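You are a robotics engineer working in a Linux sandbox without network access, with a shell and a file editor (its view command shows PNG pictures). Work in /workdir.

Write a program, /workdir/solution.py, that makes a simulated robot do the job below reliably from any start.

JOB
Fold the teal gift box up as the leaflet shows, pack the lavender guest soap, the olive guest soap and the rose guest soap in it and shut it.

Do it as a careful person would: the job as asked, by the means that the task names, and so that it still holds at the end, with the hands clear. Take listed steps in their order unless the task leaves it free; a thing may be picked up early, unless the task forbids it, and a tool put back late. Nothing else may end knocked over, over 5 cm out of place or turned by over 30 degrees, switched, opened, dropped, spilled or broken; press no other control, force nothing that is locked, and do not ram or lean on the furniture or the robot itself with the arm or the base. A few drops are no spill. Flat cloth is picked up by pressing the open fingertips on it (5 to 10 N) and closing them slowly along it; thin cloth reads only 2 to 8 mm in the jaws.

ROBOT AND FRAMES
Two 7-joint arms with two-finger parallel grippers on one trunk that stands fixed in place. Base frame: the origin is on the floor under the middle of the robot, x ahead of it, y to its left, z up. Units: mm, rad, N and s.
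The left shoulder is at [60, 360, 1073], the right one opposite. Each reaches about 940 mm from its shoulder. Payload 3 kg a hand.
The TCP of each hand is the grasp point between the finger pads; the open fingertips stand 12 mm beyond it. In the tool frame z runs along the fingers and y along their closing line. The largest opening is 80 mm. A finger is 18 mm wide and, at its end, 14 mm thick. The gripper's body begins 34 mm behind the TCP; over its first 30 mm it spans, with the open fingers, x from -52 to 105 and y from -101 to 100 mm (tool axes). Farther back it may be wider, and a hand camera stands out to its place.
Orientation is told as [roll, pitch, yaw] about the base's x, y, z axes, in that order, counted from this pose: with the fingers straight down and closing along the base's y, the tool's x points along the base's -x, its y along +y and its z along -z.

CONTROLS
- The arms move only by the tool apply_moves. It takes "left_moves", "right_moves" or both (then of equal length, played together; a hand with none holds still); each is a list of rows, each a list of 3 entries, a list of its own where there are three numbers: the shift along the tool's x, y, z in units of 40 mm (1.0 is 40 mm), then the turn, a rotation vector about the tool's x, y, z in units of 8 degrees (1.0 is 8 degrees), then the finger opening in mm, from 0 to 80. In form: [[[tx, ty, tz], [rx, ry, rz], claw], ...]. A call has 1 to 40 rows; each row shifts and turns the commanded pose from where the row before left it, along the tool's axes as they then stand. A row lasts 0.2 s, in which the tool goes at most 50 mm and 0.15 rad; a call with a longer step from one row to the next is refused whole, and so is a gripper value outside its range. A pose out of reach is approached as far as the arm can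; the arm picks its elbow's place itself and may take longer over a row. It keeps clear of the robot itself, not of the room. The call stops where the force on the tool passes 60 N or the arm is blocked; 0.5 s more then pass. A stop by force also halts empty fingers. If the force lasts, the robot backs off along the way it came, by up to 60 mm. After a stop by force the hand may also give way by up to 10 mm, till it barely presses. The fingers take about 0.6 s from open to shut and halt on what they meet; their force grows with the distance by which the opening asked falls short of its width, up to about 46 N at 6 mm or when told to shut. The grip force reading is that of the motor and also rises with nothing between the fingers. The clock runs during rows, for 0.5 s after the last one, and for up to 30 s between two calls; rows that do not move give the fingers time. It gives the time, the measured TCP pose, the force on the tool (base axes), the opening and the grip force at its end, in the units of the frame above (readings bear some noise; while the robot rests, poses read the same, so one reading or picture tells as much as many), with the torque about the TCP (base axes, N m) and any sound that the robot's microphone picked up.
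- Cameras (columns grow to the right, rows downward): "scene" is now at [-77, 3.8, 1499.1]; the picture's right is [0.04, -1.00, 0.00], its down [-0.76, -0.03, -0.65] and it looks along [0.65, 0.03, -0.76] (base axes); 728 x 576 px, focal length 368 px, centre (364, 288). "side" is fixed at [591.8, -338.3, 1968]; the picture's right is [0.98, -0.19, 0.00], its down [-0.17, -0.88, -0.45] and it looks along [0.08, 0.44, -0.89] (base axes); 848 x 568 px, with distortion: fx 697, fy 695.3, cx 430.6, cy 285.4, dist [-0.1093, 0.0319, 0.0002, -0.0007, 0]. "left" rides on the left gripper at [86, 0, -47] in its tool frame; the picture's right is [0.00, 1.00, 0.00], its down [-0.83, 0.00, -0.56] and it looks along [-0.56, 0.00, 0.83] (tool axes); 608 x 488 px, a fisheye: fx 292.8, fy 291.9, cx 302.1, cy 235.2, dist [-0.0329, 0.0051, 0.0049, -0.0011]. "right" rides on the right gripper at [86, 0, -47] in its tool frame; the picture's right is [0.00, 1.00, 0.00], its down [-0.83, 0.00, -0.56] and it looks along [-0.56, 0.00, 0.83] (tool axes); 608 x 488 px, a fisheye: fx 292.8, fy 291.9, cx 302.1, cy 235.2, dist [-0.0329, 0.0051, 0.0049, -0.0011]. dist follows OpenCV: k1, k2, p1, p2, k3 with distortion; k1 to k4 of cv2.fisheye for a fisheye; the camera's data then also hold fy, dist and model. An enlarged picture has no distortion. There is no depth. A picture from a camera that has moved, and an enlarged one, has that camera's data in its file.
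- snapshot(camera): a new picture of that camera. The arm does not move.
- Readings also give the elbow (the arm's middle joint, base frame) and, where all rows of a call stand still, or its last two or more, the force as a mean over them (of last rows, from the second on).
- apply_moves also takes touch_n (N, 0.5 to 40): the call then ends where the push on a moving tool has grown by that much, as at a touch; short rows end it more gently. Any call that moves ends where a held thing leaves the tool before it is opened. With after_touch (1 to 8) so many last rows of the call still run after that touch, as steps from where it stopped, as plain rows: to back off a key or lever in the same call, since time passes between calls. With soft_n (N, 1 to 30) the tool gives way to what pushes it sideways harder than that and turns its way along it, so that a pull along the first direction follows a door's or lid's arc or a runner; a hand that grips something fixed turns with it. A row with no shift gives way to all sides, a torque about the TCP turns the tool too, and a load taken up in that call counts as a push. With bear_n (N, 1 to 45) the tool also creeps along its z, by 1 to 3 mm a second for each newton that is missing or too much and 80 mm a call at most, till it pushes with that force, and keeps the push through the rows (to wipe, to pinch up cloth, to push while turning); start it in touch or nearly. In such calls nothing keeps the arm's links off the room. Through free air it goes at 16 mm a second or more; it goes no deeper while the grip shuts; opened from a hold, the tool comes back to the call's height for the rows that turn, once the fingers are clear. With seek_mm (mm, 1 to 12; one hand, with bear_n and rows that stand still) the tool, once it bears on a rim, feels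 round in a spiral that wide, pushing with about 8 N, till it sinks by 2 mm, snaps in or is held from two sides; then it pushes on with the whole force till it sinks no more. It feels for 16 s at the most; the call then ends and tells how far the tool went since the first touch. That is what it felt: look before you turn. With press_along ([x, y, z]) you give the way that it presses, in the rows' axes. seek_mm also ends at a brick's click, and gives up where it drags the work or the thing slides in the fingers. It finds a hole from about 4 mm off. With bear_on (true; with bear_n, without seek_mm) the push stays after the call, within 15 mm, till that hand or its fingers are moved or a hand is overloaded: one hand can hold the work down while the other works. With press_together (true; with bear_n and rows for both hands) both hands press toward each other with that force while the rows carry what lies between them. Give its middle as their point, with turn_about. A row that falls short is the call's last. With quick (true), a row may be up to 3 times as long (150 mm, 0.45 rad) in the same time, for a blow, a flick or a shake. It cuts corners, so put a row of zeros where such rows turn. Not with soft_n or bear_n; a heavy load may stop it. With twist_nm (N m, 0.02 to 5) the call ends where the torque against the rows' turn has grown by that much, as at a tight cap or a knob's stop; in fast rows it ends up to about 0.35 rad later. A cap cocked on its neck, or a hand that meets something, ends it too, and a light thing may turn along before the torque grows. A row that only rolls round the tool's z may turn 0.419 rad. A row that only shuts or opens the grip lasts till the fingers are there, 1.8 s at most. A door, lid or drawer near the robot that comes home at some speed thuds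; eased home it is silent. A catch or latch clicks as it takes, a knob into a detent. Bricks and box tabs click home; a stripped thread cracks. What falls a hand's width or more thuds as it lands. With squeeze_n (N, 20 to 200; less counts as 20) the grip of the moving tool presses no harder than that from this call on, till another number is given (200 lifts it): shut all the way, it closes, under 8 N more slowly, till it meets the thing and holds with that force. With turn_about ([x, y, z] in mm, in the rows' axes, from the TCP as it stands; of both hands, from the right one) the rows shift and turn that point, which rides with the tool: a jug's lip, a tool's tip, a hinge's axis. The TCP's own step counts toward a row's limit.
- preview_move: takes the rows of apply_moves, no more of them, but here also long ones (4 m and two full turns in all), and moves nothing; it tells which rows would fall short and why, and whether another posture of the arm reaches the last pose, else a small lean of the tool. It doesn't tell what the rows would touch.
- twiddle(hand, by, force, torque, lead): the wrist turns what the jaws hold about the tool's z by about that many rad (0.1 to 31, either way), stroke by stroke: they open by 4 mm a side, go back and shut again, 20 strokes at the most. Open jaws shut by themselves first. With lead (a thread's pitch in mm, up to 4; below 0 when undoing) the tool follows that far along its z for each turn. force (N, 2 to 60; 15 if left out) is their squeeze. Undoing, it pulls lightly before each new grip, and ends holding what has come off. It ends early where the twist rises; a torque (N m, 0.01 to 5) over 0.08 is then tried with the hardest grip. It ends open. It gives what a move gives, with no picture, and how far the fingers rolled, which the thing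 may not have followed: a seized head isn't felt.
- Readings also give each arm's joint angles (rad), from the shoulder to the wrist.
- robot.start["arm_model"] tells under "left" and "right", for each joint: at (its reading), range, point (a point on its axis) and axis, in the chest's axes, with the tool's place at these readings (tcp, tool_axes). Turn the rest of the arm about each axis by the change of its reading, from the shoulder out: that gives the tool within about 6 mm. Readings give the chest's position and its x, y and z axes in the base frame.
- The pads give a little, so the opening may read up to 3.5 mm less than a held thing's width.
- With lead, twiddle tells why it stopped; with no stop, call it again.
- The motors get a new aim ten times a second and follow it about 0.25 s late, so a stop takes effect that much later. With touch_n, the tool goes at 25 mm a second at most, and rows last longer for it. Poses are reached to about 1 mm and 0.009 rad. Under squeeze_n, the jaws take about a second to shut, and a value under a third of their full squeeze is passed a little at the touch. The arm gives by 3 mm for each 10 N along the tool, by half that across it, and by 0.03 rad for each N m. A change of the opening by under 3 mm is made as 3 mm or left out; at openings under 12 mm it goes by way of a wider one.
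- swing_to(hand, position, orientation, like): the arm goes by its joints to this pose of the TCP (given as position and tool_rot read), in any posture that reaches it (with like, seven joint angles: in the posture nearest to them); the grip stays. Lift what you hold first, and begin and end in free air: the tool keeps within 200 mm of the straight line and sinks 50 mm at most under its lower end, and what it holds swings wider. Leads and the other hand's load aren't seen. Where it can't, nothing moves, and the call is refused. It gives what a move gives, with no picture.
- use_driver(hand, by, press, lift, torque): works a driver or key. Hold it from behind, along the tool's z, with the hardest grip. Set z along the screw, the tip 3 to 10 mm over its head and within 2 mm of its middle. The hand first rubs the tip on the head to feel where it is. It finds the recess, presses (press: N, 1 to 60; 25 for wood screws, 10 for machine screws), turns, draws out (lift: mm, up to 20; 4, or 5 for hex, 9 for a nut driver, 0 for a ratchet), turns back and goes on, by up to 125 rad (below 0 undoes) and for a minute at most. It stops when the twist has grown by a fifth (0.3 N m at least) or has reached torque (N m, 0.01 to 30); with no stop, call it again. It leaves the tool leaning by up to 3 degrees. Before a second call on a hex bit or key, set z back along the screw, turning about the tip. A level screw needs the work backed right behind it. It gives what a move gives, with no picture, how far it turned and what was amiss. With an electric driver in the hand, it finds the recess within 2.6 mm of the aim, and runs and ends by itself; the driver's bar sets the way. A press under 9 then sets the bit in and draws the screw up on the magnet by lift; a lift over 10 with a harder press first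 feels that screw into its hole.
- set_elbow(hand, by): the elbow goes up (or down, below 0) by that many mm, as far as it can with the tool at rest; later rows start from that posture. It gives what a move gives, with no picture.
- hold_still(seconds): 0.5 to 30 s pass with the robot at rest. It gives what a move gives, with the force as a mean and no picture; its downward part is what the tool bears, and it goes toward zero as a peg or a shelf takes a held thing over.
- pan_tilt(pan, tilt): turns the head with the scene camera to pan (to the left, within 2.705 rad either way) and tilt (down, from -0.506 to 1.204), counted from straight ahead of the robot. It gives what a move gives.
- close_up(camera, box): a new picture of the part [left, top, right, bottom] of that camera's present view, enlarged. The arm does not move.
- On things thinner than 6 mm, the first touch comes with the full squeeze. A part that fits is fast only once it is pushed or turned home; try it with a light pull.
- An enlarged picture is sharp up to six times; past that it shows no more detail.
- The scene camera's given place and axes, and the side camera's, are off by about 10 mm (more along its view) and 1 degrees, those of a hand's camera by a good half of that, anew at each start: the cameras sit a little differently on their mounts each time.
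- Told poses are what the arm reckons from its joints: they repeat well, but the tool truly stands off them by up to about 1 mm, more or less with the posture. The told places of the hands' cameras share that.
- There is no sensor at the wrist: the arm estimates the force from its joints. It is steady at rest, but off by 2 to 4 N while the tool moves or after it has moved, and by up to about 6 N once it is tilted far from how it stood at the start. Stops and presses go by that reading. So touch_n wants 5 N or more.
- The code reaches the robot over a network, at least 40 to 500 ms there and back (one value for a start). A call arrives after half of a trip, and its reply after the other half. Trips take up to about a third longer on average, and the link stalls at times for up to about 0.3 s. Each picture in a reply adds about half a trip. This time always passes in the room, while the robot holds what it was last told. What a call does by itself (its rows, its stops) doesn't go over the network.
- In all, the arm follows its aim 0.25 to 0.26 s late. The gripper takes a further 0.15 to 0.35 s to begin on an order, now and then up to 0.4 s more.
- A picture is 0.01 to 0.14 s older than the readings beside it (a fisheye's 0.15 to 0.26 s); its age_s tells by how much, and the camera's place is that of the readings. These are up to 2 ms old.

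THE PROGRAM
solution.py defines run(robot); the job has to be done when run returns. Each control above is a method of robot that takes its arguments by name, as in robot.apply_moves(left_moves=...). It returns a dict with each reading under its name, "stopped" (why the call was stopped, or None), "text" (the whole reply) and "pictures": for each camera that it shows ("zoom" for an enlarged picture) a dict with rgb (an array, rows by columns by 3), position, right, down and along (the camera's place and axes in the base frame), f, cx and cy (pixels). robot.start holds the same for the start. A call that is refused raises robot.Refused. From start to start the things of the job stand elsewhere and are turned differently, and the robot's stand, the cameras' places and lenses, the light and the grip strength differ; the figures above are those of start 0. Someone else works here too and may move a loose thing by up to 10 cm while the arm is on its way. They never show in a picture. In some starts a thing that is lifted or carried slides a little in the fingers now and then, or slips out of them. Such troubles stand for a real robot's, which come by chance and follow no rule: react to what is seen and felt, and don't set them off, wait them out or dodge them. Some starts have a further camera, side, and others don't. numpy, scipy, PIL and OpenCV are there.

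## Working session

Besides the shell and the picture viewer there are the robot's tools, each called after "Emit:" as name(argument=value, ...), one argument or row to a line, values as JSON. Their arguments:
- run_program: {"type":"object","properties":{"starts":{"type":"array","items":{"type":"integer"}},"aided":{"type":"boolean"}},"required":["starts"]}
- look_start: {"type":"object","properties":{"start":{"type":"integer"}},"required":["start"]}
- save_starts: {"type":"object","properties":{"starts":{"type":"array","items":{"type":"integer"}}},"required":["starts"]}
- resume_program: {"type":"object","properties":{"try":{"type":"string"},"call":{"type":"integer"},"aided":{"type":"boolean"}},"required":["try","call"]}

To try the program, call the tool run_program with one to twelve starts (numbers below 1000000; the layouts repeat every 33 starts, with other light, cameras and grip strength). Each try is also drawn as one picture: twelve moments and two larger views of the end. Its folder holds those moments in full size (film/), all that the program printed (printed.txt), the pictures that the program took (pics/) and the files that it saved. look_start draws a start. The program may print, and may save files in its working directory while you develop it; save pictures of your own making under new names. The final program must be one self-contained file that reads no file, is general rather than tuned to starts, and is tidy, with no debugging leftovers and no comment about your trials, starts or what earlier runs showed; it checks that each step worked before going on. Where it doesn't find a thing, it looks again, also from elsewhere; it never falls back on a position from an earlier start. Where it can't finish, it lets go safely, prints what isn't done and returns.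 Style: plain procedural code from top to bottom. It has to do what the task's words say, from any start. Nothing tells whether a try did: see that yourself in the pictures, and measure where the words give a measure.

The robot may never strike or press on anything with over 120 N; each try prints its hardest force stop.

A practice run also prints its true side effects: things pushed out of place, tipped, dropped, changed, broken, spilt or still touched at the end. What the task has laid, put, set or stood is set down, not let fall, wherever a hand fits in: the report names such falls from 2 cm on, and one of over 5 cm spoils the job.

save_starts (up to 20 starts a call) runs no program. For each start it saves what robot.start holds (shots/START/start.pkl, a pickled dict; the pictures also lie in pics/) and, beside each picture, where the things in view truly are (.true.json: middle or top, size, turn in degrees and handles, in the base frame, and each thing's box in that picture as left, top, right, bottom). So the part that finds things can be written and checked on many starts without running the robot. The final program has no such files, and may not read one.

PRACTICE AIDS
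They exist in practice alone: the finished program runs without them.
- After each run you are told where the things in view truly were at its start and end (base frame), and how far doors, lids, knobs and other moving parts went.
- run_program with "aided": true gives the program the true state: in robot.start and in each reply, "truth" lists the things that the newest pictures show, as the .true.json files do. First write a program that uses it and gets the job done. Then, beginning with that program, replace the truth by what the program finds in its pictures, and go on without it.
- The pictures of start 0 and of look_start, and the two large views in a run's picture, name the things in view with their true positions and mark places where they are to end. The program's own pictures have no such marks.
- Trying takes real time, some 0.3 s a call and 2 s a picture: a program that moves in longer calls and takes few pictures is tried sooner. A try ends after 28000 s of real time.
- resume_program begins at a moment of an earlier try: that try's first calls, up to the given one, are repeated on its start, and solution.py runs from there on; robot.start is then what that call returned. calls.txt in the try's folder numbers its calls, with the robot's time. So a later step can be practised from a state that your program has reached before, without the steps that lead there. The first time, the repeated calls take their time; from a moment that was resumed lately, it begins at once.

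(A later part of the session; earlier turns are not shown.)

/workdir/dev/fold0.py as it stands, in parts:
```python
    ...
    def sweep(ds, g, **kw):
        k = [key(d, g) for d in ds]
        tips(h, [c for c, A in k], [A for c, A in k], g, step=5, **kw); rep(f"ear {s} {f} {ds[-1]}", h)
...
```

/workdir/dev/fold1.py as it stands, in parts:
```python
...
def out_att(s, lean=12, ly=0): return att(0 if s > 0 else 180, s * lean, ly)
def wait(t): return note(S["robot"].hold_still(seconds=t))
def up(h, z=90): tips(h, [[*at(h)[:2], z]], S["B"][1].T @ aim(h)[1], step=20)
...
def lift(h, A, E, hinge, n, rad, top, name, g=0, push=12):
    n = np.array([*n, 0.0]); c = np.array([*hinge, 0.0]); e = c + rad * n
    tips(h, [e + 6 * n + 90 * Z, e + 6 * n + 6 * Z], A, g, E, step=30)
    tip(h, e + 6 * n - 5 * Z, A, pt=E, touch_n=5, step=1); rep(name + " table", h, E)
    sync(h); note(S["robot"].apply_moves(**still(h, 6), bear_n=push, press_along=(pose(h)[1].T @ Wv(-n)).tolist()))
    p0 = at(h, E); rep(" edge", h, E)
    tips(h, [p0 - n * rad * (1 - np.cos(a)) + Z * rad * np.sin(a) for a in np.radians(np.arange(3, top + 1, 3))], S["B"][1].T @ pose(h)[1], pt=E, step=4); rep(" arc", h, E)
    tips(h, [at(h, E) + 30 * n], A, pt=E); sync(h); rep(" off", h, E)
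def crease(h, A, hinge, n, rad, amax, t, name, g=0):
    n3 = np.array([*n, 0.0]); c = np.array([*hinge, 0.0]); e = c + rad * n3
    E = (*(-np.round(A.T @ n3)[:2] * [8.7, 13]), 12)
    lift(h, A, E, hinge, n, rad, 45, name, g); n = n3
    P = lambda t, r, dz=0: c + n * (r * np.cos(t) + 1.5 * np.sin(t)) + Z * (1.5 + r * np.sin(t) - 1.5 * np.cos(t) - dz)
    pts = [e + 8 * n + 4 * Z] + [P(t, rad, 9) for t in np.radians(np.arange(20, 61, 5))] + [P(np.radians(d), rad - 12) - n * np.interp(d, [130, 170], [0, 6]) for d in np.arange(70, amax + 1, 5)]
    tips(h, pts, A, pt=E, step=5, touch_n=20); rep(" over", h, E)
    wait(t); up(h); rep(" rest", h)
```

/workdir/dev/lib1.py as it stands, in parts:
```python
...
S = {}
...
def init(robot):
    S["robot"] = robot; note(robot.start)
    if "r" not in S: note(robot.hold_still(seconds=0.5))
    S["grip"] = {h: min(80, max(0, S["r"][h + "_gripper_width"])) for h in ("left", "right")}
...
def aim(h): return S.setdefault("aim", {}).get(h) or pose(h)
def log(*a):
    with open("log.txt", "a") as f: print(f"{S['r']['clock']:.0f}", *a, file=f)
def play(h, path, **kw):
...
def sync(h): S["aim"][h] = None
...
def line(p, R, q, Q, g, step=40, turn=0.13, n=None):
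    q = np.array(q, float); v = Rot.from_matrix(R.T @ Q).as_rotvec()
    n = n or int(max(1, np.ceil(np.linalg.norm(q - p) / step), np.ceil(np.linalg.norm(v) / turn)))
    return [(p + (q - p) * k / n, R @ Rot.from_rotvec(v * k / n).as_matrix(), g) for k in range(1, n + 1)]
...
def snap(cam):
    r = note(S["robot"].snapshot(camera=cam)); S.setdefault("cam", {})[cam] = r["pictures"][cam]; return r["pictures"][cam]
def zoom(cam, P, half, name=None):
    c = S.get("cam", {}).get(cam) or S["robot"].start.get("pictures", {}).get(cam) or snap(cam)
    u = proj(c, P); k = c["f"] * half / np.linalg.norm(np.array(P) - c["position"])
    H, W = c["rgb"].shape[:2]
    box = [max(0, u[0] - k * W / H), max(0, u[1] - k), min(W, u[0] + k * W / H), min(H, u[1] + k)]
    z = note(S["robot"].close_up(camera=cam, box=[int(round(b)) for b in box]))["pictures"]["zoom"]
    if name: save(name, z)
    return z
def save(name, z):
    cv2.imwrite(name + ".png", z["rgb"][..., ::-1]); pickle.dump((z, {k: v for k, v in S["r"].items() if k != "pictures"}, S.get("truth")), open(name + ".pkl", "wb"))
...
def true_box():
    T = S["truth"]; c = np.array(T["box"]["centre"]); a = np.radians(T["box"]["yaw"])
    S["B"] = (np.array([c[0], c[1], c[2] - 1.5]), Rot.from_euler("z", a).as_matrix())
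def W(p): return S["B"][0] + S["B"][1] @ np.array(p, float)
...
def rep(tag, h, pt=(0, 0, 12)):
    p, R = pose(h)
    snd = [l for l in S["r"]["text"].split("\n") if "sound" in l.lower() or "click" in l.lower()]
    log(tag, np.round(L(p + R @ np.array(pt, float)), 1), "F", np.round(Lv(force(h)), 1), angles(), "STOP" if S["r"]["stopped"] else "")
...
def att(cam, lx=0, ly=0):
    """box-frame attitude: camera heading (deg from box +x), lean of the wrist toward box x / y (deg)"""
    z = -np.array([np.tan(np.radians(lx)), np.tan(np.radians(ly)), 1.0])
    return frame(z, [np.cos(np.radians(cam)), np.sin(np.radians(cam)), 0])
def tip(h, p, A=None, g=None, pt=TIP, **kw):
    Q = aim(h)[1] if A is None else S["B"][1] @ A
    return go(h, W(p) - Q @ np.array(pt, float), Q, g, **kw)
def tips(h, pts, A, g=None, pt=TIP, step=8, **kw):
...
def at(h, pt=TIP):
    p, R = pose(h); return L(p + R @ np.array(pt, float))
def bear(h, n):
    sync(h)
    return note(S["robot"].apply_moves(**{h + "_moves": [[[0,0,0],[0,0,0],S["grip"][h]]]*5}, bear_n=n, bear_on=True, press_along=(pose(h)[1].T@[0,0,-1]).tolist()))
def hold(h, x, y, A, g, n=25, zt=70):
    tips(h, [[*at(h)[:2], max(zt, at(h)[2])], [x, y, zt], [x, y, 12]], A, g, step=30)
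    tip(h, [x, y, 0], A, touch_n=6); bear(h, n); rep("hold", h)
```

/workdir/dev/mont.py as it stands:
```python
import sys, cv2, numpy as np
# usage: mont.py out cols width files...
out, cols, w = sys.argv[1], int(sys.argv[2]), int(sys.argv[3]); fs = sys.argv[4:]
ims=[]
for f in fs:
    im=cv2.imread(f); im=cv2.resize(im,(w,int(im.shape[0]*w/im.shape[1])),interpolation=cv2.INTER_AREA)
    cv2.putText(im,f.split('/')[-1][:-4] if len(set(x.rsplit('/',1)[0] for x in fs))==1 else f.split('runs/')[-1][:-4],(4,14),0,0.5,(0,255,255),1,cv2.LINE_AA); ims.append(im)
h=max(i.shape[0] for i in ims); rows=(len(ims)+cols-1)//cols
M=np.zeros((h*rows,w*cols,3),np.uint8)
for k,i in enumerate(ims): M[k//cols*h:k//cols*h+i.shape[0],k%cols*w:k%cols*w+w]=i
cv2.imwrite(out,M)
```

```bash
cd /workdir/dev; python3 - <<'E'
s=open('fold1.py').read()
a=s.index('def crease')
s=s[:a]+'''def sweep(h, A, E, c, n, rad, amax, t):
    pts = [c + (rad + 8) * n + 2 * Z]
    for d in np.arange(10, amax + 1, 5):
        a = np.radians(d); r = np.interp(d, [70, 90, 110], [rad, rad - 8, rad - 12]); dz = np.interp(d, [70, 90], [8, 0])
        u = r * np.cos(a) + 1.5 * np.sin(a) - np.interp(d, [0, 70, 130, 170], [3, 0, 0, 6])
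        pts.append(c + n * u + Z * max(2, 1.5 + r * np.sin(a) - 1.5 * np.cos(a) - dz))
    tips(h, pts, A, pt=E, step=5, touch_n=25); rep(" over", h, E)
    wait(t); up(h); rep(" rest", h)
def crease(h, A, hinge, n, rad, amax, t, name, g=0):
    n3 = np.array([*n, 0.0]); c = np.array([*hinge, 0.0])
    E = (*(-np.round(A.T @ n3)[:2] * [8.7, 13]), 12)
    p0 = lift(h, A, E, hinge, n, rad, 45, name, g)
    sweep(h, A, E, c + n3 * ((p0 - c) @ n3 - rad), n3, rad, amax, t)
'''
s=s.replace('sync(h); rep(" off", h, E)\n','sync(h); rep(" off", h, E)\n    return p0\n')
open('fold1.py','w').write(s)
E
cat > e14.py <<'E'
def carry(h, frames, **kw):
    p, R = aim(h); c0, B0 = S["B"]; lp, lR = B0.T @ (p - c0), B0.T @ R
    r = play(h, [(c + B @ lp, B @ lR, S["grip"][h]) for c, B in frames], **kw); S["B"] = frames[-1]; return r
def slide(h, xy, yaw):
    c0, B0 = S["B"]
    return carry(h, [(c, B) for c, B, _ in line(c0, B0, [*xy, c0[2]], Rot.from_euler("z", yaw, degrees=True).as_matrix(), 0, 15, 0.08)])
def tilt(h, deg):
    c0, B0 = S["B"]; k = np.array([0, 61.7, 1.5]); fr = []
    for a in np.linspace(0, deg, int(abs(deg) / 4) + 2)[1:]:
        B = B0 @ Rot.from_euler("x", -a, degrees=True).as_matrix(); fr.append((c0 + B0 @ k - B @ k, B))
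    return carry(h, fr)
def run(robot):
    init(robot); snap("scene"); true_box()
    hold("left", -35, 175, out_att(-1, 10), 60, 28, 100)
    A = att(0); E = (0, -13 * np.sign(A[1, 1]), 12)
    tips("right", [[45, 275, 100]], A, 0, E, step=30); snap("right")
    sweep("right", A, E, np.array([45, 222.7, 0]), np.array([0, 1., 0]), 40, 180, 5)
    up("left"); tip("right", [250, 50, 150]); true_box(); h = "left"; A = att(180)
    tips(h, [[0, -58, 100], [0, -58, 30]], A, 40, step=25); tips(h, [[0, -58, 30]], A, 0)
    slide(h, (520, 30), 0); rep("slid", h); log(S["r"]["left_joint angles"]); snap("scene")
    for d in (45, 45): tilt(h, d); rep("tilt", h); log(S["r"]["left_joint angles"])
    snap("scene"); wait(5); tilt(h, -90); rep("back", h)
    tips(h, [at(h)], A, 40); up(h); tip(h, [0, -58, 200]); tip(h, [0, 300, 200], att(90, 0, 15), 0); save("z1", snap("scene")); rep("end", h)
E
cat lib1.py fold1.py e14.py > ../solution.py
```

```text
(no output)
```

Emit:
resume_program(
  try="021_start3",
  call=174,
  aided=true,
)

```text
start 3: the program ran to its end; ended at 537 s after 26 calls; force stops 2, the hardest at 86 N; side effects: gift box flap is still touched; picture: runs/022_start3/film.png
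truly, at the start (base frame, mm): teal gift box middle [502.0, -53.0, 750.0], turned -85.0 degrees; lavender guest soap middle [589.0, -343.0, 769.0], turned 93.0 degrees; teal gift box inside top [504.0, -53.0, 751.0], turned -85.0 degrees; olive guest soap middle [517.0, -342.0, 769.0], turned 90.0 degrees; rose guest soap middle [445.0, -341.0, 769.0], turned 87.0 degrees; soap drying board middle [517.0, -342.0, 753.0], turned 90.0 degrees; hand towel middle [384.0, -671.0, 1181.0], its own corners [[267.0, -643.0, 1053.0], [495.0, -712.0, 1055.0], [499.0, -689.0, 1063.0], [273.0, -633.0, 1064.0]], 6% lying open; teal gift box front wall middle [417.0, -60.0, 750.0], turned to -0.0 degrees (shut 90.0, open 0.0); teal gift box wall top middle [389.0, -62.0, 750.0], turned to -0.0 degrees (shut 90.0, open 0.0); teal gift box left side middle [493.0, 67.0, 750.0], turned to 0.0 degrees (shut 90.0, open 0.0); teal gift box back wall middle [588.0, -46.0, 750.0], turned to -0.0 degrees (shut 90.0, open 0.0); teal gift box left front ear middle [405.0, 60.0, 750.0], turned to -0.0 degrees (shut 90.0, open 0.0); teal gift box inner wall middle [363.0, -64.0, 750.0], turned to -0.0 degrees (shut 90.0, open 0.0); teal gift box left back ear middle [577.0, 74.0, 750.0], turned to 0.0 degrees (shut 90.0, open 0.0); teal gift box right side middle [512.0, -173.0, 750.0], turned to 0.0 degrees (shut 90.0, open 0.0); teal gift box right front ear middle [425.0, -180.0, 750.0], turned to -0.0 degrees (shut 90.0, open 0.0)
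truly, at the end (base frame, mm): teal gift box middle [308.0, -229.0, 762.0], turned -93.0 degrees; lavender guest soap middle [589.0, -343.0, 769.0], turned 93.0 degrees; teal gift box inside top [308.0, -229.0, 764.0], turned -93.0 degrees; olive guest soap middle [517.0, -342.0, 769.0], turned 90.0 degrees; rose guest soap middle [445.0, -341.0, 769.0], turned 87.0 degrees; teal gift box lid flap middle [511.0, -216.0, 874.0], turned to 61.3 degrees (shut 90.0, open 0.0); teal gift box right lid wing middle [449.0, -306.0, 866.0], turned to 98.1 degrees (shut 90.0, open 0.0); teal gift box lid middle [459.0, -223.0, 830.0], turned to 1.8 degrees (shut 90.0, open 0.0); teal gift box left lid wing middle [459.0, -132.0, 827.0], turned to 98.8 degrees (shut 90.0, open 0.0); teal gift box back wall middle [386.0, -226.0, 796.0], turned to 0.9 degrees (shut 90.0, open 0.0); soap drying board middle [517.0, -342.0, 753.0], turned 90.0 degrees; teal gift box right back ear middle [347.0, -290.0, 821.0], turned to 91.2 degrees (shut 90.0, open 0.0); teal gift box left back ear middle [356.0, -154.0, 792.0], turned to 88.1 degrees (shut 90.0, open 0.0); teal gift box right side middle [293.0, -318.0, 804.0], turned to 89.1 degrees (shut 90.0, open 0.0); teal gift box left side middle [304.0, -129.0, 762.0], turned to 89.0 degrees (shut 90.0, open 0.0); teal gift box inner wall middle [248.0, -225.0, 763.0], turned to 92.7 degrees (shut 90.0, open 0.0)
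truly, parts that move: teal gift box front wall turns from 90 (shut) to 0 (open) degrees: -0 at the start, -0 to -0 on the way, -0 at the end; teal gift box wall top turns from 90 (shut) to 0 (open) degrees: -0 at the start, -0 to 86.5 on the way, 86.5 at the end; teal gift box left side turns from 90 (shut) to 0 (open) degrees: 0 at the start, 0 to 89.1 on the way, 89 at the end; teal gift box back wall turns from 90 (shut) to 0 (open) degrees: -0 at the start, -0.1 to 2.2 on the way, 0.9 at the end; teal gift box left front ear turns from 90 (shut) to 0 (open) degrees: -0 at the start, -0 to 89.6 on the way, 89.6 at the end; teal gift box inner wall turns from 90 (shut) to 0 (open) degrees: -0 at the start, -0 to 92.7 on the way, 92.7 at the end; teal gift box left back ear turns from 90 (shut) to 0 (open) degrees: 0 at the start, 0 to 88.6 on the way, 88.1 at the end; teal gift box right side turns from 90 (shut) to 0 (open) degrees: 0 at the start, 0 to 89.1 on the way, 89.1 at the end
```

```bash
cd /workdir; d=$(ls -d runs/* | tail -1); cut -c1-260 $d/log.txt; tail -1 $d/calls.txt; ls $d/pics; python3 dev/mont.py pics/a.png 2 600 $(ls $d/pics/*scene.png | tail -2)
```

```text
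469 hold [-34.5 175.8   4.3] F [-3.9 -8.6 28. ] LS=89 RS=89 LBE=89 RBE=91 IW=93 BW=-0 LID=0 LW=99 RW=98 FL=42 box=[473, -1, 750] -94 t0 
485   text: ['stopped in row 11 (right hand): the force on the tool passed its limit at 60 N (the readings are from after the stop); the commanded pose is now the measured one'] ['stopped', 'text', 'clock', 'stops so far', 'stopped in row 11 (right hand)', 'tr
485  over [ 47.9 211.9  32.5] F [-1.5 -1.4 -0.5] LFE=90 FL=100 box=[482, 6, 750] -96 t0 STOP
493   short [ -1.7  -3.7 -12.8]
493  rest [ 47.5 222.8  77.2] F [-11.    1.8 -24.8] LID=5 FL=90 box=[483, 11, 772] -101 t14 
495   short [ -5.9   0.5 -18.5]
501   text: ['left hand out of reach, approached as far as the arm can: row 12 (row 12: the arm would meet the other arm; short by 20.0 mm and 0.0 rad)'] ['stopped', 'text', 'clock', 'stops so far', 'truth', 'pictures']
501   short [-112.7  156.    54.1]
503   text: ['left hand out of reach, approached as far as the arm can: row 1 (row 1: the arm would meet the other arm; short by 7.0 mm and 0.0 rad)'] ['stopped', 'text', 'clock', 'stops so far', 'truth', 'pictures']
503   short [-112.6  155.7   53.9]
508 slid [-111.4   97.6   85.1] F [-2.7 -1.8 -0.2] LBE=88 BW=1 LID=2 FL=62 box=[307, -230, 762] -93 t27 
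508 [0.258, 0.051, 0.318, 2.702, -0.192, 0.342, 0.756]
512 tilt [-111.8   97.2   85.1] F [ 0.5  0.5 -1.6]  
512 [-0.201, 0.248, 0.485, 2.674, 1.67, 0.606, -1.307]
515   text: ['stopped in row 12 (left hand): the force on the tool passed its limit at 86 N (the readings are from after the stop); the commanded pose is now the measured one'] ['stopped', 'text', 'clock', 'stops so far', 'stopped in row 12 (left hand)', 'trut
515 tilt [-111.    74.1   91.1] F [-0.3  2.5  5. ] box=[307, -229, 762] -93 t27 STOP
515 [-0.464, 0.728, 0.361, 2.489, 1.475, 1.126, -1.658]
528 back [-108.8   73.7   91.1] F [-1.1 -1.9  0.4] FL=61 box=[308, -229, 762] -93 t27 
536 end [ -0.  300.  199.7] F [-0.6 -1.3  0.3] box=[307, -229, 762] -93 t27 
200 536.5 s snapshot
220_zoom.json
220_zoom.png
221_scene.json
221_scene.png
226_right.json
226_right.png
237_scene.json
237_scene.png
240_scene.json
240_scene.png
247_scene.json
247_scene.png
```

View /workdir/pics/a.png

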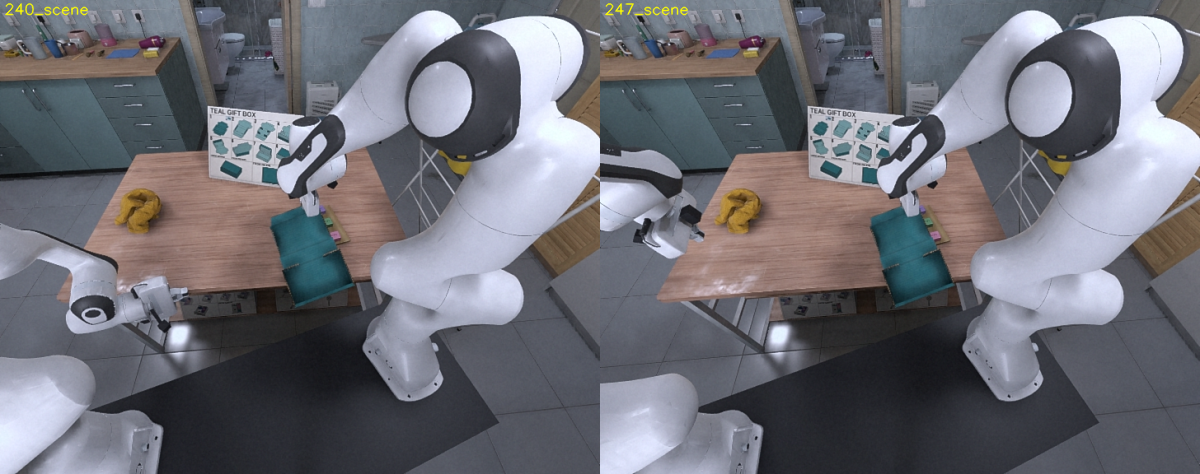

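```bash
cd /workdir/dev; sed -i 's/hold("left", -35, 175, out_att(-1, 10), 60, 28, 100)/hold("left", -12, 143, out_att(-1, 8), 36, 30, 100)/; s/\[\[45, 275, 100\]\]/[[60, 275, 100]]/; s/np.array(\[45, 222.7, 0\])/np.array([60, 222.7, 0])/; s/A = att(0); E = /A = att(0, 8); E = /' e14.py; sed -i 's/step=5, touch_n=25/step=5, touch_n=14/' fold1.py; cat lib1.py fold1.py e14.py > ../solution.py
```

```text
(no output)
```

Emit:
resume_program(
  try="021_start3",
  call=174,
  aided=true,
)

```text
start 3: the program ran to its end; ended at 541 s after 26 calls; force stops 0; side effects: none; picture: runs/023_start3/film.png
truly, at the start (base frame, mm): teal gift box middle [502.0, -53.0, 750.0], turned -85.0 degrees; lavender guest soap middle [589.0, -343.0, 769.0], turned 93.0 degrees; teal gift box inside top [504.0, -53.0, 751.0], turned -85.0 degrees; olive guest soap middle [517.0, -342.0, 769.0], turned 90.0 degrees; rose guest soap middle [445.0, -341.0, 769.0], turned 87.0 degrees; soap drying board middle [517.0, -342.0, 753.0], turned 90.0 degrees; hand towel middle [384.0, -671.0, 1181.0], its own corners [[267.0, -643.0, 1053.0], [495.0, -712.0, 1055.0], [499.0, -689.0, 1063.0], [273.0, -633.0, 1064.0]], 6% lying open; teal gift box front wall middle [417.0, -60.0, 750.0], turned to -0.0 degrees (shut 90.0, open 0.0); teal gift box wall top middle [389.0, -62.0, 750.0], turned to -0.0 degrees (shut 90.0, open 0.0); teal gift box left side middle [493.0, 67.0, 750.0], turned to 0.0 degrees (shut 90.0, open 0.0); teal gift box back wall middle [588.0, -46.0, 750.0], turned to -0.0 degrees (shut 90.0, open 0.0); teal gift box left front ear middle [405.0, 60.0, 750.0], turned to -0.0 degrees (shut 90.0, open 0.0); teal gift box inner wall middle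 [363.0, -64.0, 750.0], turned to -0.0 degrees (shut 90.0, open 0.0); teal gift box left back ear middle [577.0, 74.0, 750.0], turned to 0.0 degrees (shut 90.0, open 0.0); teal gift box right side middle [512.0, -173.0, 750.0], turned to 0.0 degrees (shut 90.0, open 0.0); teal gift box right front ear middle [425.0, -180.0, 750.0], turned to -0.0 degrees (shut 90.0, open 0.0)
truly, at the end (base frame, mm): teal gift box middle [520.0, 28.0, 750.0], turned 0.0 degrees; lavender guest soap middle [589.0, -343.0, 769.0], turned 93.0 degrees; teal gift box inside top [520.0, 30.0, 751.0], turned 0.0 degrees; olive guest soap middle [517.0, -342.0, 769.0], turned 90.0 degrees; rose guest soap middle [445.0, -341.0, 769.0], turned 87.0 degrees; teal gift box lid flap middle [520.0, 201.0, 864.0], turned to 98.7 degrees (shut 90.0, open 0.0); soap drying board middle [517.0, -342.0, 753.0], turned 90.0 degrees; teal gift box lid middle [520.0, 172.0, 815.0], turned to -0.3 degrees (shut 90.0, open 0.0); teal gift box right lid wing middle [609.0, 163.0, 831.0], turned to 98.1 degrees (shut 90.0, open 0.0); teal gift box left lid wing middle [430.0, 162.0, 831.0], turned to 98.8 degrees (shut 90.0, open 0.0); teal gift box wall top middle [521.0, -30.0, 798.0], turned to 84.2 degrees (shut 90.0, open 0.0); teal gift box front wall middle [521.0, -33.0, 774.0], turned to 89.4 degrees (shut 90.0, open 0.0); teal gift box inner wall middle [521.0, -26.0, 775.0], turned to 94.9 degrees (shut 90.0, open 0.0); teal gift box back wall middle [520.0, 109.0, 765.0], turned to 39.0 degrees (shut 90.0, open 0.0); teal gift box left back ear middle [450.0, 87.0, 774.0], turned to 88.1 degrees (shut 90.0, open 0.0); teal gift box right back ear middle [590.0, 87.0, 774.0], turned to 90.8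 degrees (shut 90.0, open 0.0)
truly, parts that move: teal gift box front wall turns from 90 (shut) to 0 (open) degrees: -0 at the start, -0 to 90.5 on the way, 89.4 at the end; teal gift box wall top turns from 90 (shut) to 0 (open) degrees: -0 at the start, -0 to 87.4 on the way, 84.2 at the end; teal gift box left side turns from 90 (shut) to 0 (open) degrees: 0 at the start, 0 to 89.1 on the way, 89.1 at the end; teal gift box back wall turns from 90 (shut) to 0 (open) degrees: -0 at the start, -0.1 to 84 on the way, 39 at the end; teal gift box left front ear turns from 90 (shut) to 0 (open) degrees: -0 at the start, -0 to -0 on the way, -0 at the end; teal gift box inner wall turns from 90 (shut) to 0 (open) degrees: -0 at the start, -0 to 95.2 on the way, 94.9 at the end; teal gift box left back ear turns from 90 (shut) to 0 (open) degrees: 0 at the start, 0 to 89.1 on the way, 88.1 at the end; teal gift box right side turns from 90 (shut) to 0 (open) degrees: 0 at the start, 0 to 89.1 on the way, 89.1 at the end
```

```bash
cd /workdir; d=$(ls -d runs/* | tail -1); cut -c1-200 $d/log.txt; tail -1 $d/calls.txt; python3 dev/mont.py pics/a.png 2 600 $(ls $d/pics/*scene.png | tail -2)
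```

```text
469 hold [-12.3 143.8   4.1] F [ -4.9 -10.7  31.1] LS=89 RS=89 LBE=89 RBE=91 IW=93 BW=-0 LID=0 LW=99 RW=98 FL=42 box=[473, -1, 750] -94 t0 
487  over [ 59.9 191.3   6.9] F [-1.8 -1.2  8.5] WT=86 FL=172 
496  rest [ 59.7 204.6  88.2] F [-0.8 -1.1 -0.3] FL=102 
498   short [  0.1  -1.2 -14.7]
511 slid [ -0.2 -58.4  30.6] F [-2.2 -1.2  0.1] FW=90 IW=94 box=[520, 30, 750] 0 t0 
511 [0.541, 0.611, 0.155, 2.002, -0.175, 0.541, 0.822]
515 tilt [  0.1 -58.5  30.5] F [-0.2 -0.6  0.9] LBE=88 WT=87 IW=93 BW=38 LID=4 box=[521, 51, 795] 0 t42 
515 [-0.632, 0.792, 1.129, 2.375, 0.34, 0.124, -0.079]
518 tilt [ -0.6 -61.6  27.2] F [  3.4 -12.6  -2.4] LBE=89 WT=86 IW=95 BW=84 LID=3 box=[520, 91, 814] 0 t87 
518 [-1.26, 1.534, 1.197, 2.398, 0.236, 0.464, -0.562]
531 back [  0.1 -59.9  31.8] F [-1.2  1.4  4.2] LBE=88 WT=85 BW=39 LID=-0 box=[520, 29, 750] 0 t0 
540 end [  0.5 301.3 200.4] F [ 0.2 -1.1 -1.3] FW=89 WT=84 FL=99 box=[520, 28, 750] 0 t0 
200 540.4 s snapshot
```

View /workdir/pics/a.png

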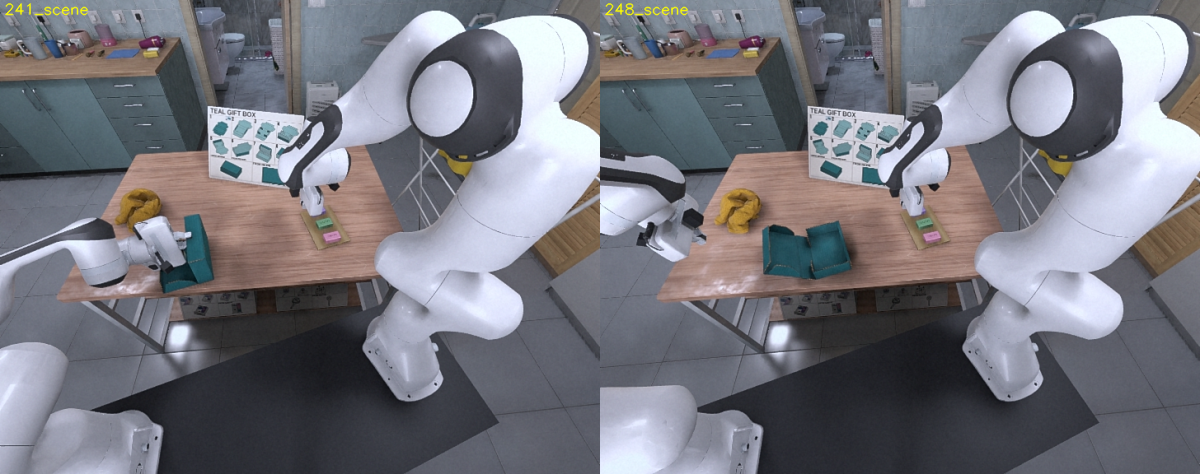

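```bash
cd /workdir/dev; cat > e15.py <<'E'
def run(robot):
    init(robot); snap("scene"); true_box()
    h = "right"; B = att(270, 0, -30); E = (8.7, 0, 12)
    tips(h, [[0, -100, 150], [0, -59, 62]], B, 0, E, step=30); tip(h, [0, -59, 40], B, pt=E, touch_n=6, step=2); bear(h, 15); rep("hold", h, E); snap("right")
    h = "left"; E = (-8.7, 0, 12); g = 40
    tips(h, [[0, 260, 110], [0, 205, 72]], att(90, 0, 28), g, E, step=25); rep("pre", h, E)
    def P(d):
        a = np.radians(d)
        return [0, 61.7 + 140 * np.cos(a) + 1.5 * np.sin(a), 1.5 + 140 * np.sin(a)] if d <= 90 else [0, 61.7 + 92 * np.cos(a) + 1.5 * np.sin(a), 49.5 + 92 * np.sin(a) - 1.5 * np.cos(a)]
    def arc(ds):
        tips(h, [P(d) for d in ds], [att(90, 0, np.interp(d, [60, 150], [28, 0])) for d in ds], g, E, step=8, touch_n=15); rep(f"lid {ds[-1]}", h, E)
    for a in (35, 55, 75, 95, 115): arc(range(a, a + 20, 5))
    snap("scene"); up("right", 70); tip("right", [0, -200, 100]); rep("free", h, E)
    for a in (135, 145, 155, 160, 165, 170, 175, 180):
        arc([a])
        if a == 155: zoom("scene", W([0, 0, 40]), 100, "z1")
    tips(h, [[0, -30, 47]], att(90), g, E, step=1, touch_n=15); rep("pressed", h, E)
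    wait(5); zoom("scene", W([0, 0, 40]), 100, "z2")
    for z in (54, 60, 80, 160): tips(h, [[0, -30, z]], att(90), g, E); rep("up", h, E)
    zoom("scene", W([0, 0, 40]), 100, "z3")
E
cat lib1.py fold1.py e15.py > ../solution.py
```

```text
(no output)
```

Emit:
resume_program(
  try="023_start3",
  call=200,
  aided=true,
)

```text
start 3: the program ran to its end; ended at 599 s after 31 calls; force stops 0; side effects: none; picture: runs/024_start3/film.png
truly, at the start (base frame, mm): teal gift box middle [502.0, -53.0, 750.0], turned -85.0 degrees; lavender guest soap middle [589.0, -343.0, 769.0], turned 93.0 degrees; teal gift box inside top [504.0, -53.0, 751.0], turned -85.0 degrees; olive guest soap middle [517.0, -342.0, 769.0], turned 90.0 degrees; rose guest soap middle [445.0, -341.0, 769.0], turned 87.0 degrees; soap drying board middle [517.0, -342.0, 753.0], turned 90.0 degrees; hand towel middle [384.0, -671.0, 1181.0], its own corners [[267.0, -643.0, 1053.0], [495.0, -712.0, 1055.0], [499.0, -689.0, 1063.0], [273.0, -633.0, 1064.0]], 6% lying open; teal gift box front wall middle [417.0, -60.0, 750.0], turned to -0.0 degrees (shut 90.0, open 0.0); teal gift box wall top middle [389.0, -62.0, 750.0], turned to -0.0 degrees (shut 90.0, open 0.0); teal gift box left side middle [493.0, 67.0, 750.0], turned to 0.0 degrees (shut 90.0, open 0.0); teal gift box back wall middle [588.0, -46.0, 750.0], turned to -0.0 degrees (shut 90.0, open 0.0); teal gift box left front ear middle [405.0, 60.0, 750.0], turned to -0.0 degrees (shut 90.0, open 0.0); teal gift box inner wall middle [363.0, -64.0, 750.0], turned to -0.0 degrees (shut 90.0, open 0.0); teal gift box left back ear middle [577.0, 74.0, 750.0], turned to 0.0 degrees (shut 90.0, open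 0.0); teal gift box right side middle [512.0, -173.0, 750.0], turned to 0.0 degrees (shut 90.0, open 0.0); teal gift box right front ear middle [425.0, -180.0, 750.0], turned to -0.0 degrees (shut 90.0, open 0.0)
truly, at the end (base frame, mm): teal gift box middle [519.0, -204.0, 750.0], turned 0.0 degrees; lavender guest soap middle [589.0, -343.0, 769.0], turned 93.0 degrees; teal gift box inside top [519.0, -202.0, 751.0], turned 0.0 degrees; olive guest soap middle [517.0, -342.0, 769.0], turned 90.0 degrees; rose guest soap middle [445.0, -341.0, 769.0], turned 87.0 degrees; teal gift box lid flap middle [519.0, -57.0, 880.0], turned to 102.4 degrees (shut 90.0, open 0.0); teal gift box wall top middle [519.0, -263.0, 798.0], turned to 84.2 degrees (shut 90.0, open 0.0); teal gift box back wall middle [519.0, -124.0, 765.0], turned to 39.8 degrees (shut 90.0, open 0.0); teal gift box lid middle [519.0, -72.0, 826.0], turned to 14.0 degrees (shut 90.0, open 0.0); teal gift box right back ear middle [589.0, -146.0, 774.0], turned to 90.7 degrees (shut 90.0, open 0.0); teal gift box left back ear middle [449.0, -145.0, 774.0], turned to 88.7 degrees (shut 90.0, open 0.0); teal gift box inner wall middle [519.0, -259.0, 775.0], turned to 94.9 degrees (shut 90.0, open 0.0); teal gift box front wall middle [519.0, -266.0, 774.0], turned to 89.4 degrees (shut 90.0, open 0.0); teal gift box right lid wing middle [608.0, -84.0, 839.0], turned to 98.1 degrees (shut 90.0, open 0.0); teal gift box right side middle [616.0, -204.0, 774.0], turned to 89.0 degrees (shut 90.0, open 0.0); teal gift box left lid wing middle [430.0, -85.0, 839.0], turned to 98.8 degrees (shut 90.0, open 0.0)
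truly, parts that move: teal gift box front wall turns from 90 (shut) to 0 (open) degrees: -0 at the start, -0 to 90.5 on the way, 89.4 at the end; teal gift box wall top turns from 90 (shut) to 0 (open) degrees: -0 at the start, -0 to 87.4 on the way, 84.2 at the end; teal gift box left side turns from 90 (shut) to 0 (open) degrees: 0 at the start, 0 to 89.1 on the way, 89 at the end; teal gift box back wall turns from 90 (shut) to 0 (open) degrees: -0 at the start, -0.1 to 90.6 on the way, 39.8 at the end; teal gift box left front ear turns from 90 (shut) to 0 (open) degrees: -0 at the start, -0 to -0 on the way, -0 at the end; teal gift box inner wall turns from 90 (shut) to 0 (open) degrees: -0 at the start, -0 to 95.2 on the way, 94.9 at the end; teal gift box left back ear turns from 90 (shut) to 0 (open) degrees: 0 at the start, 0 to 90.1 on the way, 88.7 at the end; teal gift box right side turns from 90 (shut) to 0 (open) degrees: 0 at the start, 0 to 89.1 on the way, 89 at the end
```

```bash
cd /workdir; d=$(ls -d runs/* | tail -1); cut -c1-200 $d/log.txt; tail -1 $d/calls.txt; python3 dev/mont.py pics/a.png 3 500 $d/z*.png
```

```text
549 hold [  0.8 -58.7  51.1] F [-6.5  3.6 13.4] LS=89 RS=89 LBE=88 RBE=91 FW=89 WT=84 IW=95 BW=39 LID=-0 RW=98 FL=99 box=[521, 29, 750] 0 t0 
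552 pre [  0.2 204.8  72.3] F [ 0.5  0.1 -0.7] LW=99 box=[521, 28, 750] 0 t0 
556 lid 50 [ -0.3 152.9 109.5] F [ 0.4  1.4 -1.4] BW=51 LID=1 
559 lid 70 [ -0.4 111.3 133.2] F [-0.2  1.4 -0.4] BW=67 LID=3 box=[521, 28, 751] 0 t1 
562 lid 90 [  0.1  62.9 141.7] F [-2.   2.3 -0.4] BW=86 LID=6 
564 lid 110 [  0.1  32.6 136.4] F [-1.   2.6  0.2] LBE=90 FW=90 BW=91 LID=16 box=[521, 28, 753] 0 t3 
567 lid 130 [  0.3   4.9 121.4] F [-0.6  1.6  0.2] BW=90 LID=38 box=[521, 28, 752] 0 t2 
569   short [-0.8  0.3 -6.3]
570 free [  0.8   4.4 121. ] F [ 0.   0.5 -2.3] LBE=89 FW=89 BW=49 LID=16 FL=102 box=[520, -108, 750] 0 t0 
572 lid 135 [ -0.4  -2.1 116. ] F [-1.3 -0.8 -2.6] box=[520, -114, 750] 0 t0 
574 lid 145 [  0.5 -12.2 103.7] F [-1.  -0.3 -1.8] BW=48 LID=17 box=[520, -128, 750] 0 t0 
575 lid 155 [ -0.3 -20.8  89.8] F [-0.2 -1.5 -0.9] BW=44 LID=16 box=[519, -147, 750] 0 t0 
577 lid 160 [ -0.2 -23.4  82.3] F [ 0.1 -1.2 -0.2] BW=41 FL=107 box=[519, -160, 751] 0 t1 
579 lid 165 [  0.4 -26.4  75.3] F [-0.2 -0.3  0.1] FL=110 box=[519, -171, 755] 0 t5 
580 lid 170 [  0.2 -28.6  66.3] F [ 0.  -0.8 -0.9] FL=114 box=[519, -182, 760] 0 t9 
581 lid 175 [  0.1 -29.7  59.1] F [ 0.   0.  -0.6] box=[519, -191, 765] 0 t14 
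583 lid 180 [  0.2 -29.4  51.4] F [ 1.3 -0.3 -0.1] FL=113 box=[519, -197, 770] 0 t19 
585 pressed [  0.2 -29.4  47.2] F [ 0.8 -0.6 -0.3] box=[519, -199, 772] 0 t22 
593 up [ -0.  -29.3  53.5] F [ 1.1 -0.8 -0.9] LID=15 FL=105 box=[519, -200, 771] 0 t20 
594 up [ -0.  -29.3  60. ] F [ 0.8 -0.9 -1.1] FL=102 box=[519, -201, 768] 0 t17 
596 up [ -0.2 -29.5  80. ] F [-0.4 -1.3 -1.2] BW=40 LID=14 box=[519, -204, 750] 0 t0 
598 up [ -0.1 -29.7 160. ] F [-1.7 -0.8 -1.3]  
231 598.9 s close_up
```

View /workdir/pics/a.png

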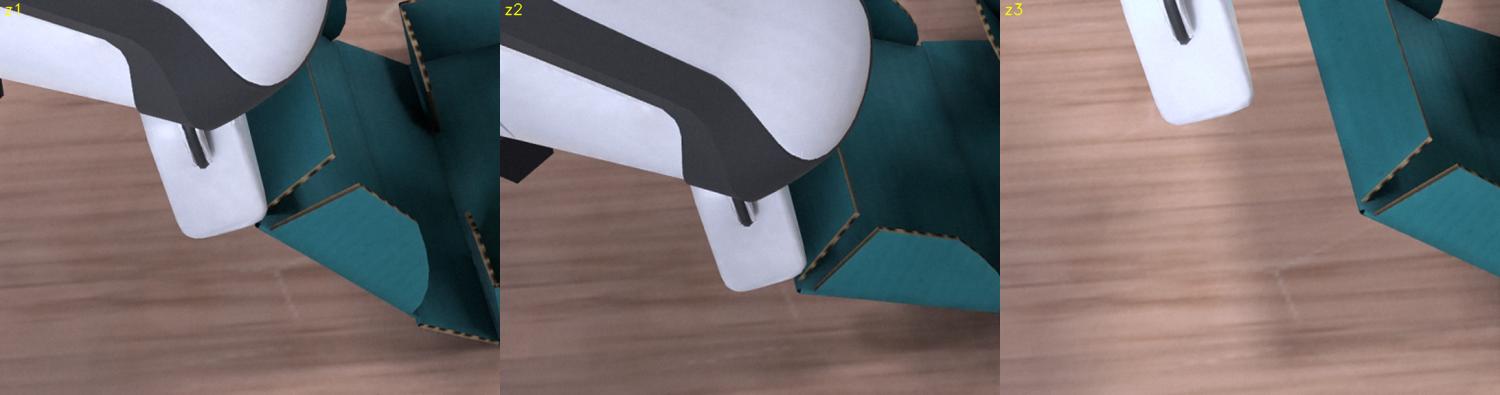

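```bash
cd /workdir/dev; cat > e15.py <<'E'
def run(robot):
    init(robot); snap("scene"); true_box()
    h = "right"; B = att(270, 0, -27); E = (-8.7, 0, 12)
    tips(h, [[-25, -100, 150], [-25, -58.5, 62]], B, 30, E, step=30); tip(h, [-25, -58.5, 40], B, pt=E, touch_n=6, step=2); bear(h, 15); rep("hold", h, E); snap("right")
    h = "left"; E = (-8.7, 0, 12); g = 40; x = 20
    tips(h, [[x, 260, 110], [x, 205, 72]], att(90, 0, 28), g, E, step=25); rep("pre", h, E)
    def P(d):
        a = np.radians(d); r = np.interp(d, [100, 140], [92, 78]); off = 1.5 + 17.4 * max(0, np.sin(np.radians(d - 165)))
        return [x, 61.7 + 140 * np.cos(a) + 1.5 * np.sin(a), 1.5 + 140 * np.sin(a)] if d <= 90 else [x, 61.7 + r * np.cos(a) + off * np.sin(a), 49.5 + r * np.sin(a) - off * np.cos(a)]
    def arc(ds):
        tips(h, [P(d) for d in ds], [att(90, 0, np.interp(d, [60, 150], [28, 15])) for d in ds], g, E, step=8, touch_n=15); rep(f"lid {ds[-1]}", h, E)
    arc(range(35, 135, 5)); snap("scene")
    for a in (145, 155, 160, 165, 170, 175, 180):
        arc([a])
        if a == 155: zoom("scene", W([0, 0, 40]), 100, "z1")
    bear(h, 15); rep("pressed", h, E); log(S["r"].get("heard"))
    up("right", 70); tip("right", [0, -200, 100]); rep("free", h, E)
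    wait(5); zoom("scene", W([0, 0, 40]), 100, "z2")
    for z in (62, 70, 90, 160): tips(h, [[x, -16, z]], att(90, 0, 15), g, E); rep("up", h, E)
    zoom("scene", W([0, 0, 40]), 100, "z3")
E
cat lib1.py fold1.py e15.py > ../solution.py
```

```text
(no output)
```

Emit:
resume_program(
  try="023_start3",
  call=200,
  aided=true,
)

```text
start 3: the program ran to its end; ended at 596 s after 26 calls; force stops 0; side effects: none; picture: runs/025_start3/film.png
truly, at the start (base frame, mm): teal gift box middle [502.0, -53.0, 750.0], turned -85.0 degrees; lavender guest soap middle [589.0, -343.0, 769.0], turned 93.0 degrees; teal gift box inside top [504.0, -53.0, 751.0], turned -85.0 degrees; olive guest soap middle [517.0, -342.0, 769.0], turned 90.0 degrees; rose guest soap middle [445.0, -341.0, 769.0], turned 87.0 degrees; soap drying board middle [517.0, -342.0, 753.0], turned 90.0 degrees; hand towel middle [384.0, -671.0, 1181.0], its own corners [[267.0, -643.0, 1053.0], [495.0, -712.0, 1055.0], [499.0, -689.0, 1063.0], [273.0, -633.0, 1064.0]], 6% lying open; teal gift box front wall middle [417.0, -60.0, 750.0], turned to -0.0 degrees (shut 90.0, open 0.0); teal gift box wall top middle [389.0, -62.0, 750.0], turned to -0.0 degrees (shut 90.0, open 0.0); teal gift box left side middle [493.0, 67.0, 750.0], turned to 0.0 degrees (shut 90.0, open 0.0); teal gift box back wall middle [588.0, -46.0, 750.0], turned to -0.0 degrees (shut 90.0, open 0.0); teal gift box left front ear middle [405.0, 60.0, 750.0], turned to -0.0 degrees (shut 90.0, open 0.0); teal gift box inner wall middle [363.0, -64.0, 750.0], turned to -0.0 degrees (shut 90.0, open 0.0); teal gift box left back ear middle [577.0, 74.0, 750.0], turned to 0.0 degrees (shut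 90.0, open 0.0); teal gift box right side middle [512.0, -173.0, 750.0], turned to 0.0 degrees (shut 90.0, open 0.0); teal gift box right front ear middle [425.0, -180.0, 750.0], turned to -0.0 degrees (shut 90.0, open 0.0)
truly, at the end (base frame, mm): teal gift box middle [521.0, -57.0, 750.0], turned 0.0 degrees; lavender guest soap middle [589.0, -343.0, 769.0], turned 93.0 degrees; teal gift box inside top [521.0, -55.0, 751.0], turned 0.0 degrees; olive guest soap middle [517.0, -342.0, 769.0], turned 90.0 degrees; rose guest soap middle [445.0, -341.0, 769.0], turned 87.0 degrees; teal gift box lid flap middle [521.0, 13.0, 897.0], turned to 98.1 degrees (shut 90.0, open 0.0); teal gift box lid middle [521.0, 34.0, 844.0], turned to 40.4 degrees (shut 90.0, open 0.0); teal gift box wall top middle [521.0, -116.0, 798.0], turned to 93.9 degrees (shut 90.0, open 0.0); teal gift box right lid wing middle [611.0, 17.0, 846.0], turned to 98.1 degrees (shut 90.0, open 0.0); teal gift box front wall middle [521.0, -119.0, 774.0], turned to 89.4 degrees (shut 90.0, open 0.0); teal gift box inner wall middle [521.0, -112.0, 774.0], turned to 85.2 degrees (shut 90.0, open 0.0); teal gift box left lid wing middle [432.0, 16.0, 846.0], turned to 98.8 degrees (shut 90.0, open 0.0); teal gift box back wall middle [521.0, 20.0, 768.0], turned to 50.7 degrees (shut 90.0, open 0.0); teal gift box right back ear middle [591.0, 0.0, 774.0], turned to 91.9 degrees (shut 90.0, open 0.0); teal gift box left back ear middle [452.0, 1.0, 774.0], turned to 89.1 degrees (shut 90.0, open 0.0); teal gift box left side middle [425.0, -57.0, 774.0], turned to 89.6 degrees (shut 90.0, open 0.0)
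truly, parts that move: teal gift box front wall turns from 90 (shut) to 0 (open) degrees: -0 at the start, -0 to 89.5 on the way, 89.4 at the end; teal gift box wall top turns from 90 (shut) to 0 (open) degrees: -0 at the start, -0 to 94.3 on the way, 93.9 at the end; teal gift box left side turns from 90 (shut) to 0 (open) degrees: 0 at the start, 0 to 89.6 on the way, 89.6 at the end; teal gift box back wall turns from 90 (shut) to 0 (open) degrees: -0 at the start, -0 to 90.6 on the way, 50.7 at the end; teal gift box left front ear turns from 90 (shut) to 0 (open) degrees: -0 at the start, -0 to 89.6 on the way, 89.6 at the end; teal gift box inner wall turns from 90 (shut) to 0 (open) degrees: -0 at the start, -0 to 94.9 on the way, 85.2 at the end; teal gift box left back ear turns from 90 (shut) to 0 (open) degrees: 0 at the start, 0 to 89.1 on the way, 89.1 at the end; teal gift box right side turns from 90 (shut) to 0 (open) degrees: 0 at the start, 0 to 89.6 on the way, 89.6 at the end
```

```bash
cd /workdir; d=$(ls -d runs/* | tail -1); cut -c1-200 $d/log.txt; tail -1 $d/calls.txt; python3 dev/mont.py pics/a.png 3 500 $d/z*.png
```

```text
549 hold [-24.1 -58.4  51.9] F [-8.3  1.  14.7] LS=89 RS=89 LBE=88 RBE=91 FW=90 WT=84 IW=95 BW=39 LID=-0 LW=99 FL=99 box=[520, 29, 750] 0 t0 
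552 pre [ 20.1 205.2  71.5] F [-0.2  0.5 -1. ] FW=89 RW=98 
562 lid 130 [ 20.   10.8 114.1] F [-1.3  1.1  1.7] BW=90 LID=39 box=[521, 29, 750] 0 t0 
565 lid 145 [19.9 -1.  96.6] F [0.2 0.9 2.7] LID=54 
567 lid 155 [20.2 -7.7 84.7] F [0.4 1.3 1.1] LID=64 
569 lid 160 [ 20.1 -10.6  78.3] F [-1.6  3.   2.6] LFE=90 LID=69 
570 lid 165 [ 20.  -10.8  78.3] F [-0.1  2.2  0. ] RBE=92 FW=90 BW=91 box=[521, 28, 750] 0 t0 STOP
572 lid 170 [ 19.9 -10.9  78.4] F [-0.7  1.8 -1.2]  STOP
573 lid 175 [ 19.7 -11.   78.4] F [-0.8  0.8 -1.6] WT=85 IW=94 STOP
575 lid 180 [ 19.6 -11.1  78.3] F [-0.6  0.6 -1.7]  STOP
577 pressed [ 19.8 -11.2  77.9] F [-8.2  3.7 13.4] FW=89 
577 None
578   short [-1.   0.  -5.8]
581 free [ 21.2 -11.3  77.9] F [-4.4  2.4 15.5] BW=90 LID=70 FL=97 box=[523, 28, 750] 0 t0 
589 up [ 21.5 -12.7  77. ] F [-13.   16.1  47.8] WT=92 IW=88 BW=91 FL=98 box=[523, 27, 750] 0 t0 
590 up [ 21.6 -12.7  77. ] F [-6.9 12.4 31.1] RS=90 WT=94 IW=86 
592   short [-1.2 -0.1 -9.4]
592 up [ 18.8 -16.   80.4] F [-0.8  0.  -1.2] IW=85 BW=90 LID=68 box=[520, 23, 750] 0 t0 
595 up [ 19.7 -15.9 161.1] F [ 0.1 -0.1  0.1] LBE=89 BW=51 LID=40 box=[521, -57, 750] 0 t0 
226 595.4 s close_up
```

View /workdir/pics/a.png

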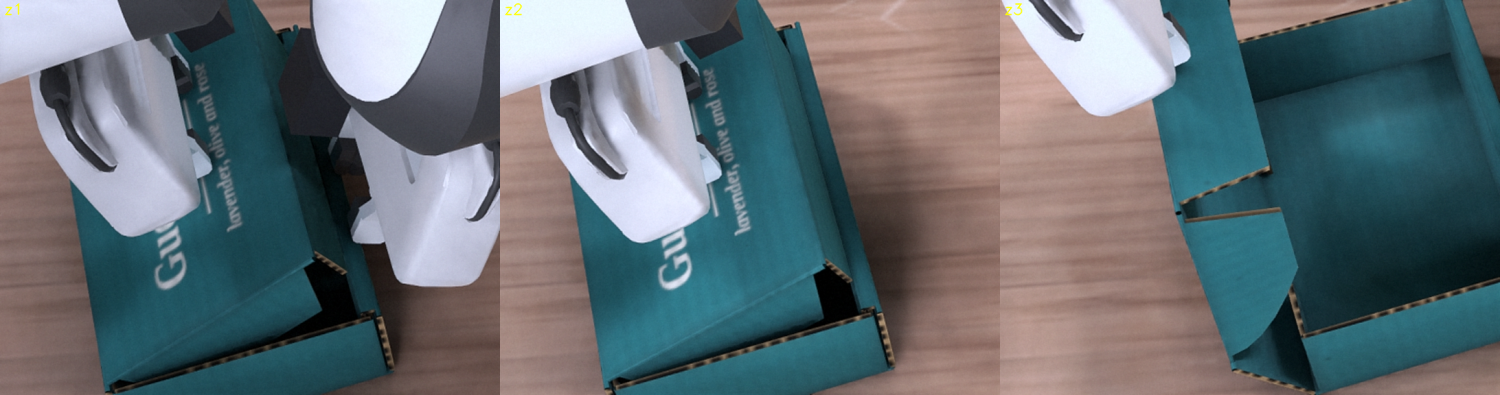

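```bash
cd /workdir/dev; python3 - <<'E'
s=open('e15.py').read()
s=s.replace('att(270, 0, -27)','att(270, 0, -22)').replace('-58.5, 62]','-49, 66]').replace('-58.5, 40]','-49, 40]')
s=s.replace('''        if a == 155: zoom("scene", W([0, 0, 40]), 100, "z1")
''','''        if a == 170: zoom("scene", W([0, 0, 40]), 100, "z1"); sync("right"); tips("right", [at("right") + [0, -3, 10], [0, -200, 100]], B, step=20); rep("free", h, E)
''').replace('''    up("right", 70); tip("right", [0, -200, 100]); rep("free", h, E)
''','').replace("for z in (62, 70, 90, 160)","for z in (68, 75, 90, 160)")
open('e15.py','w').write(s)
E
cat lib1.py fold1.py e15.py > ../solution.py
```

```text
(no output)
```

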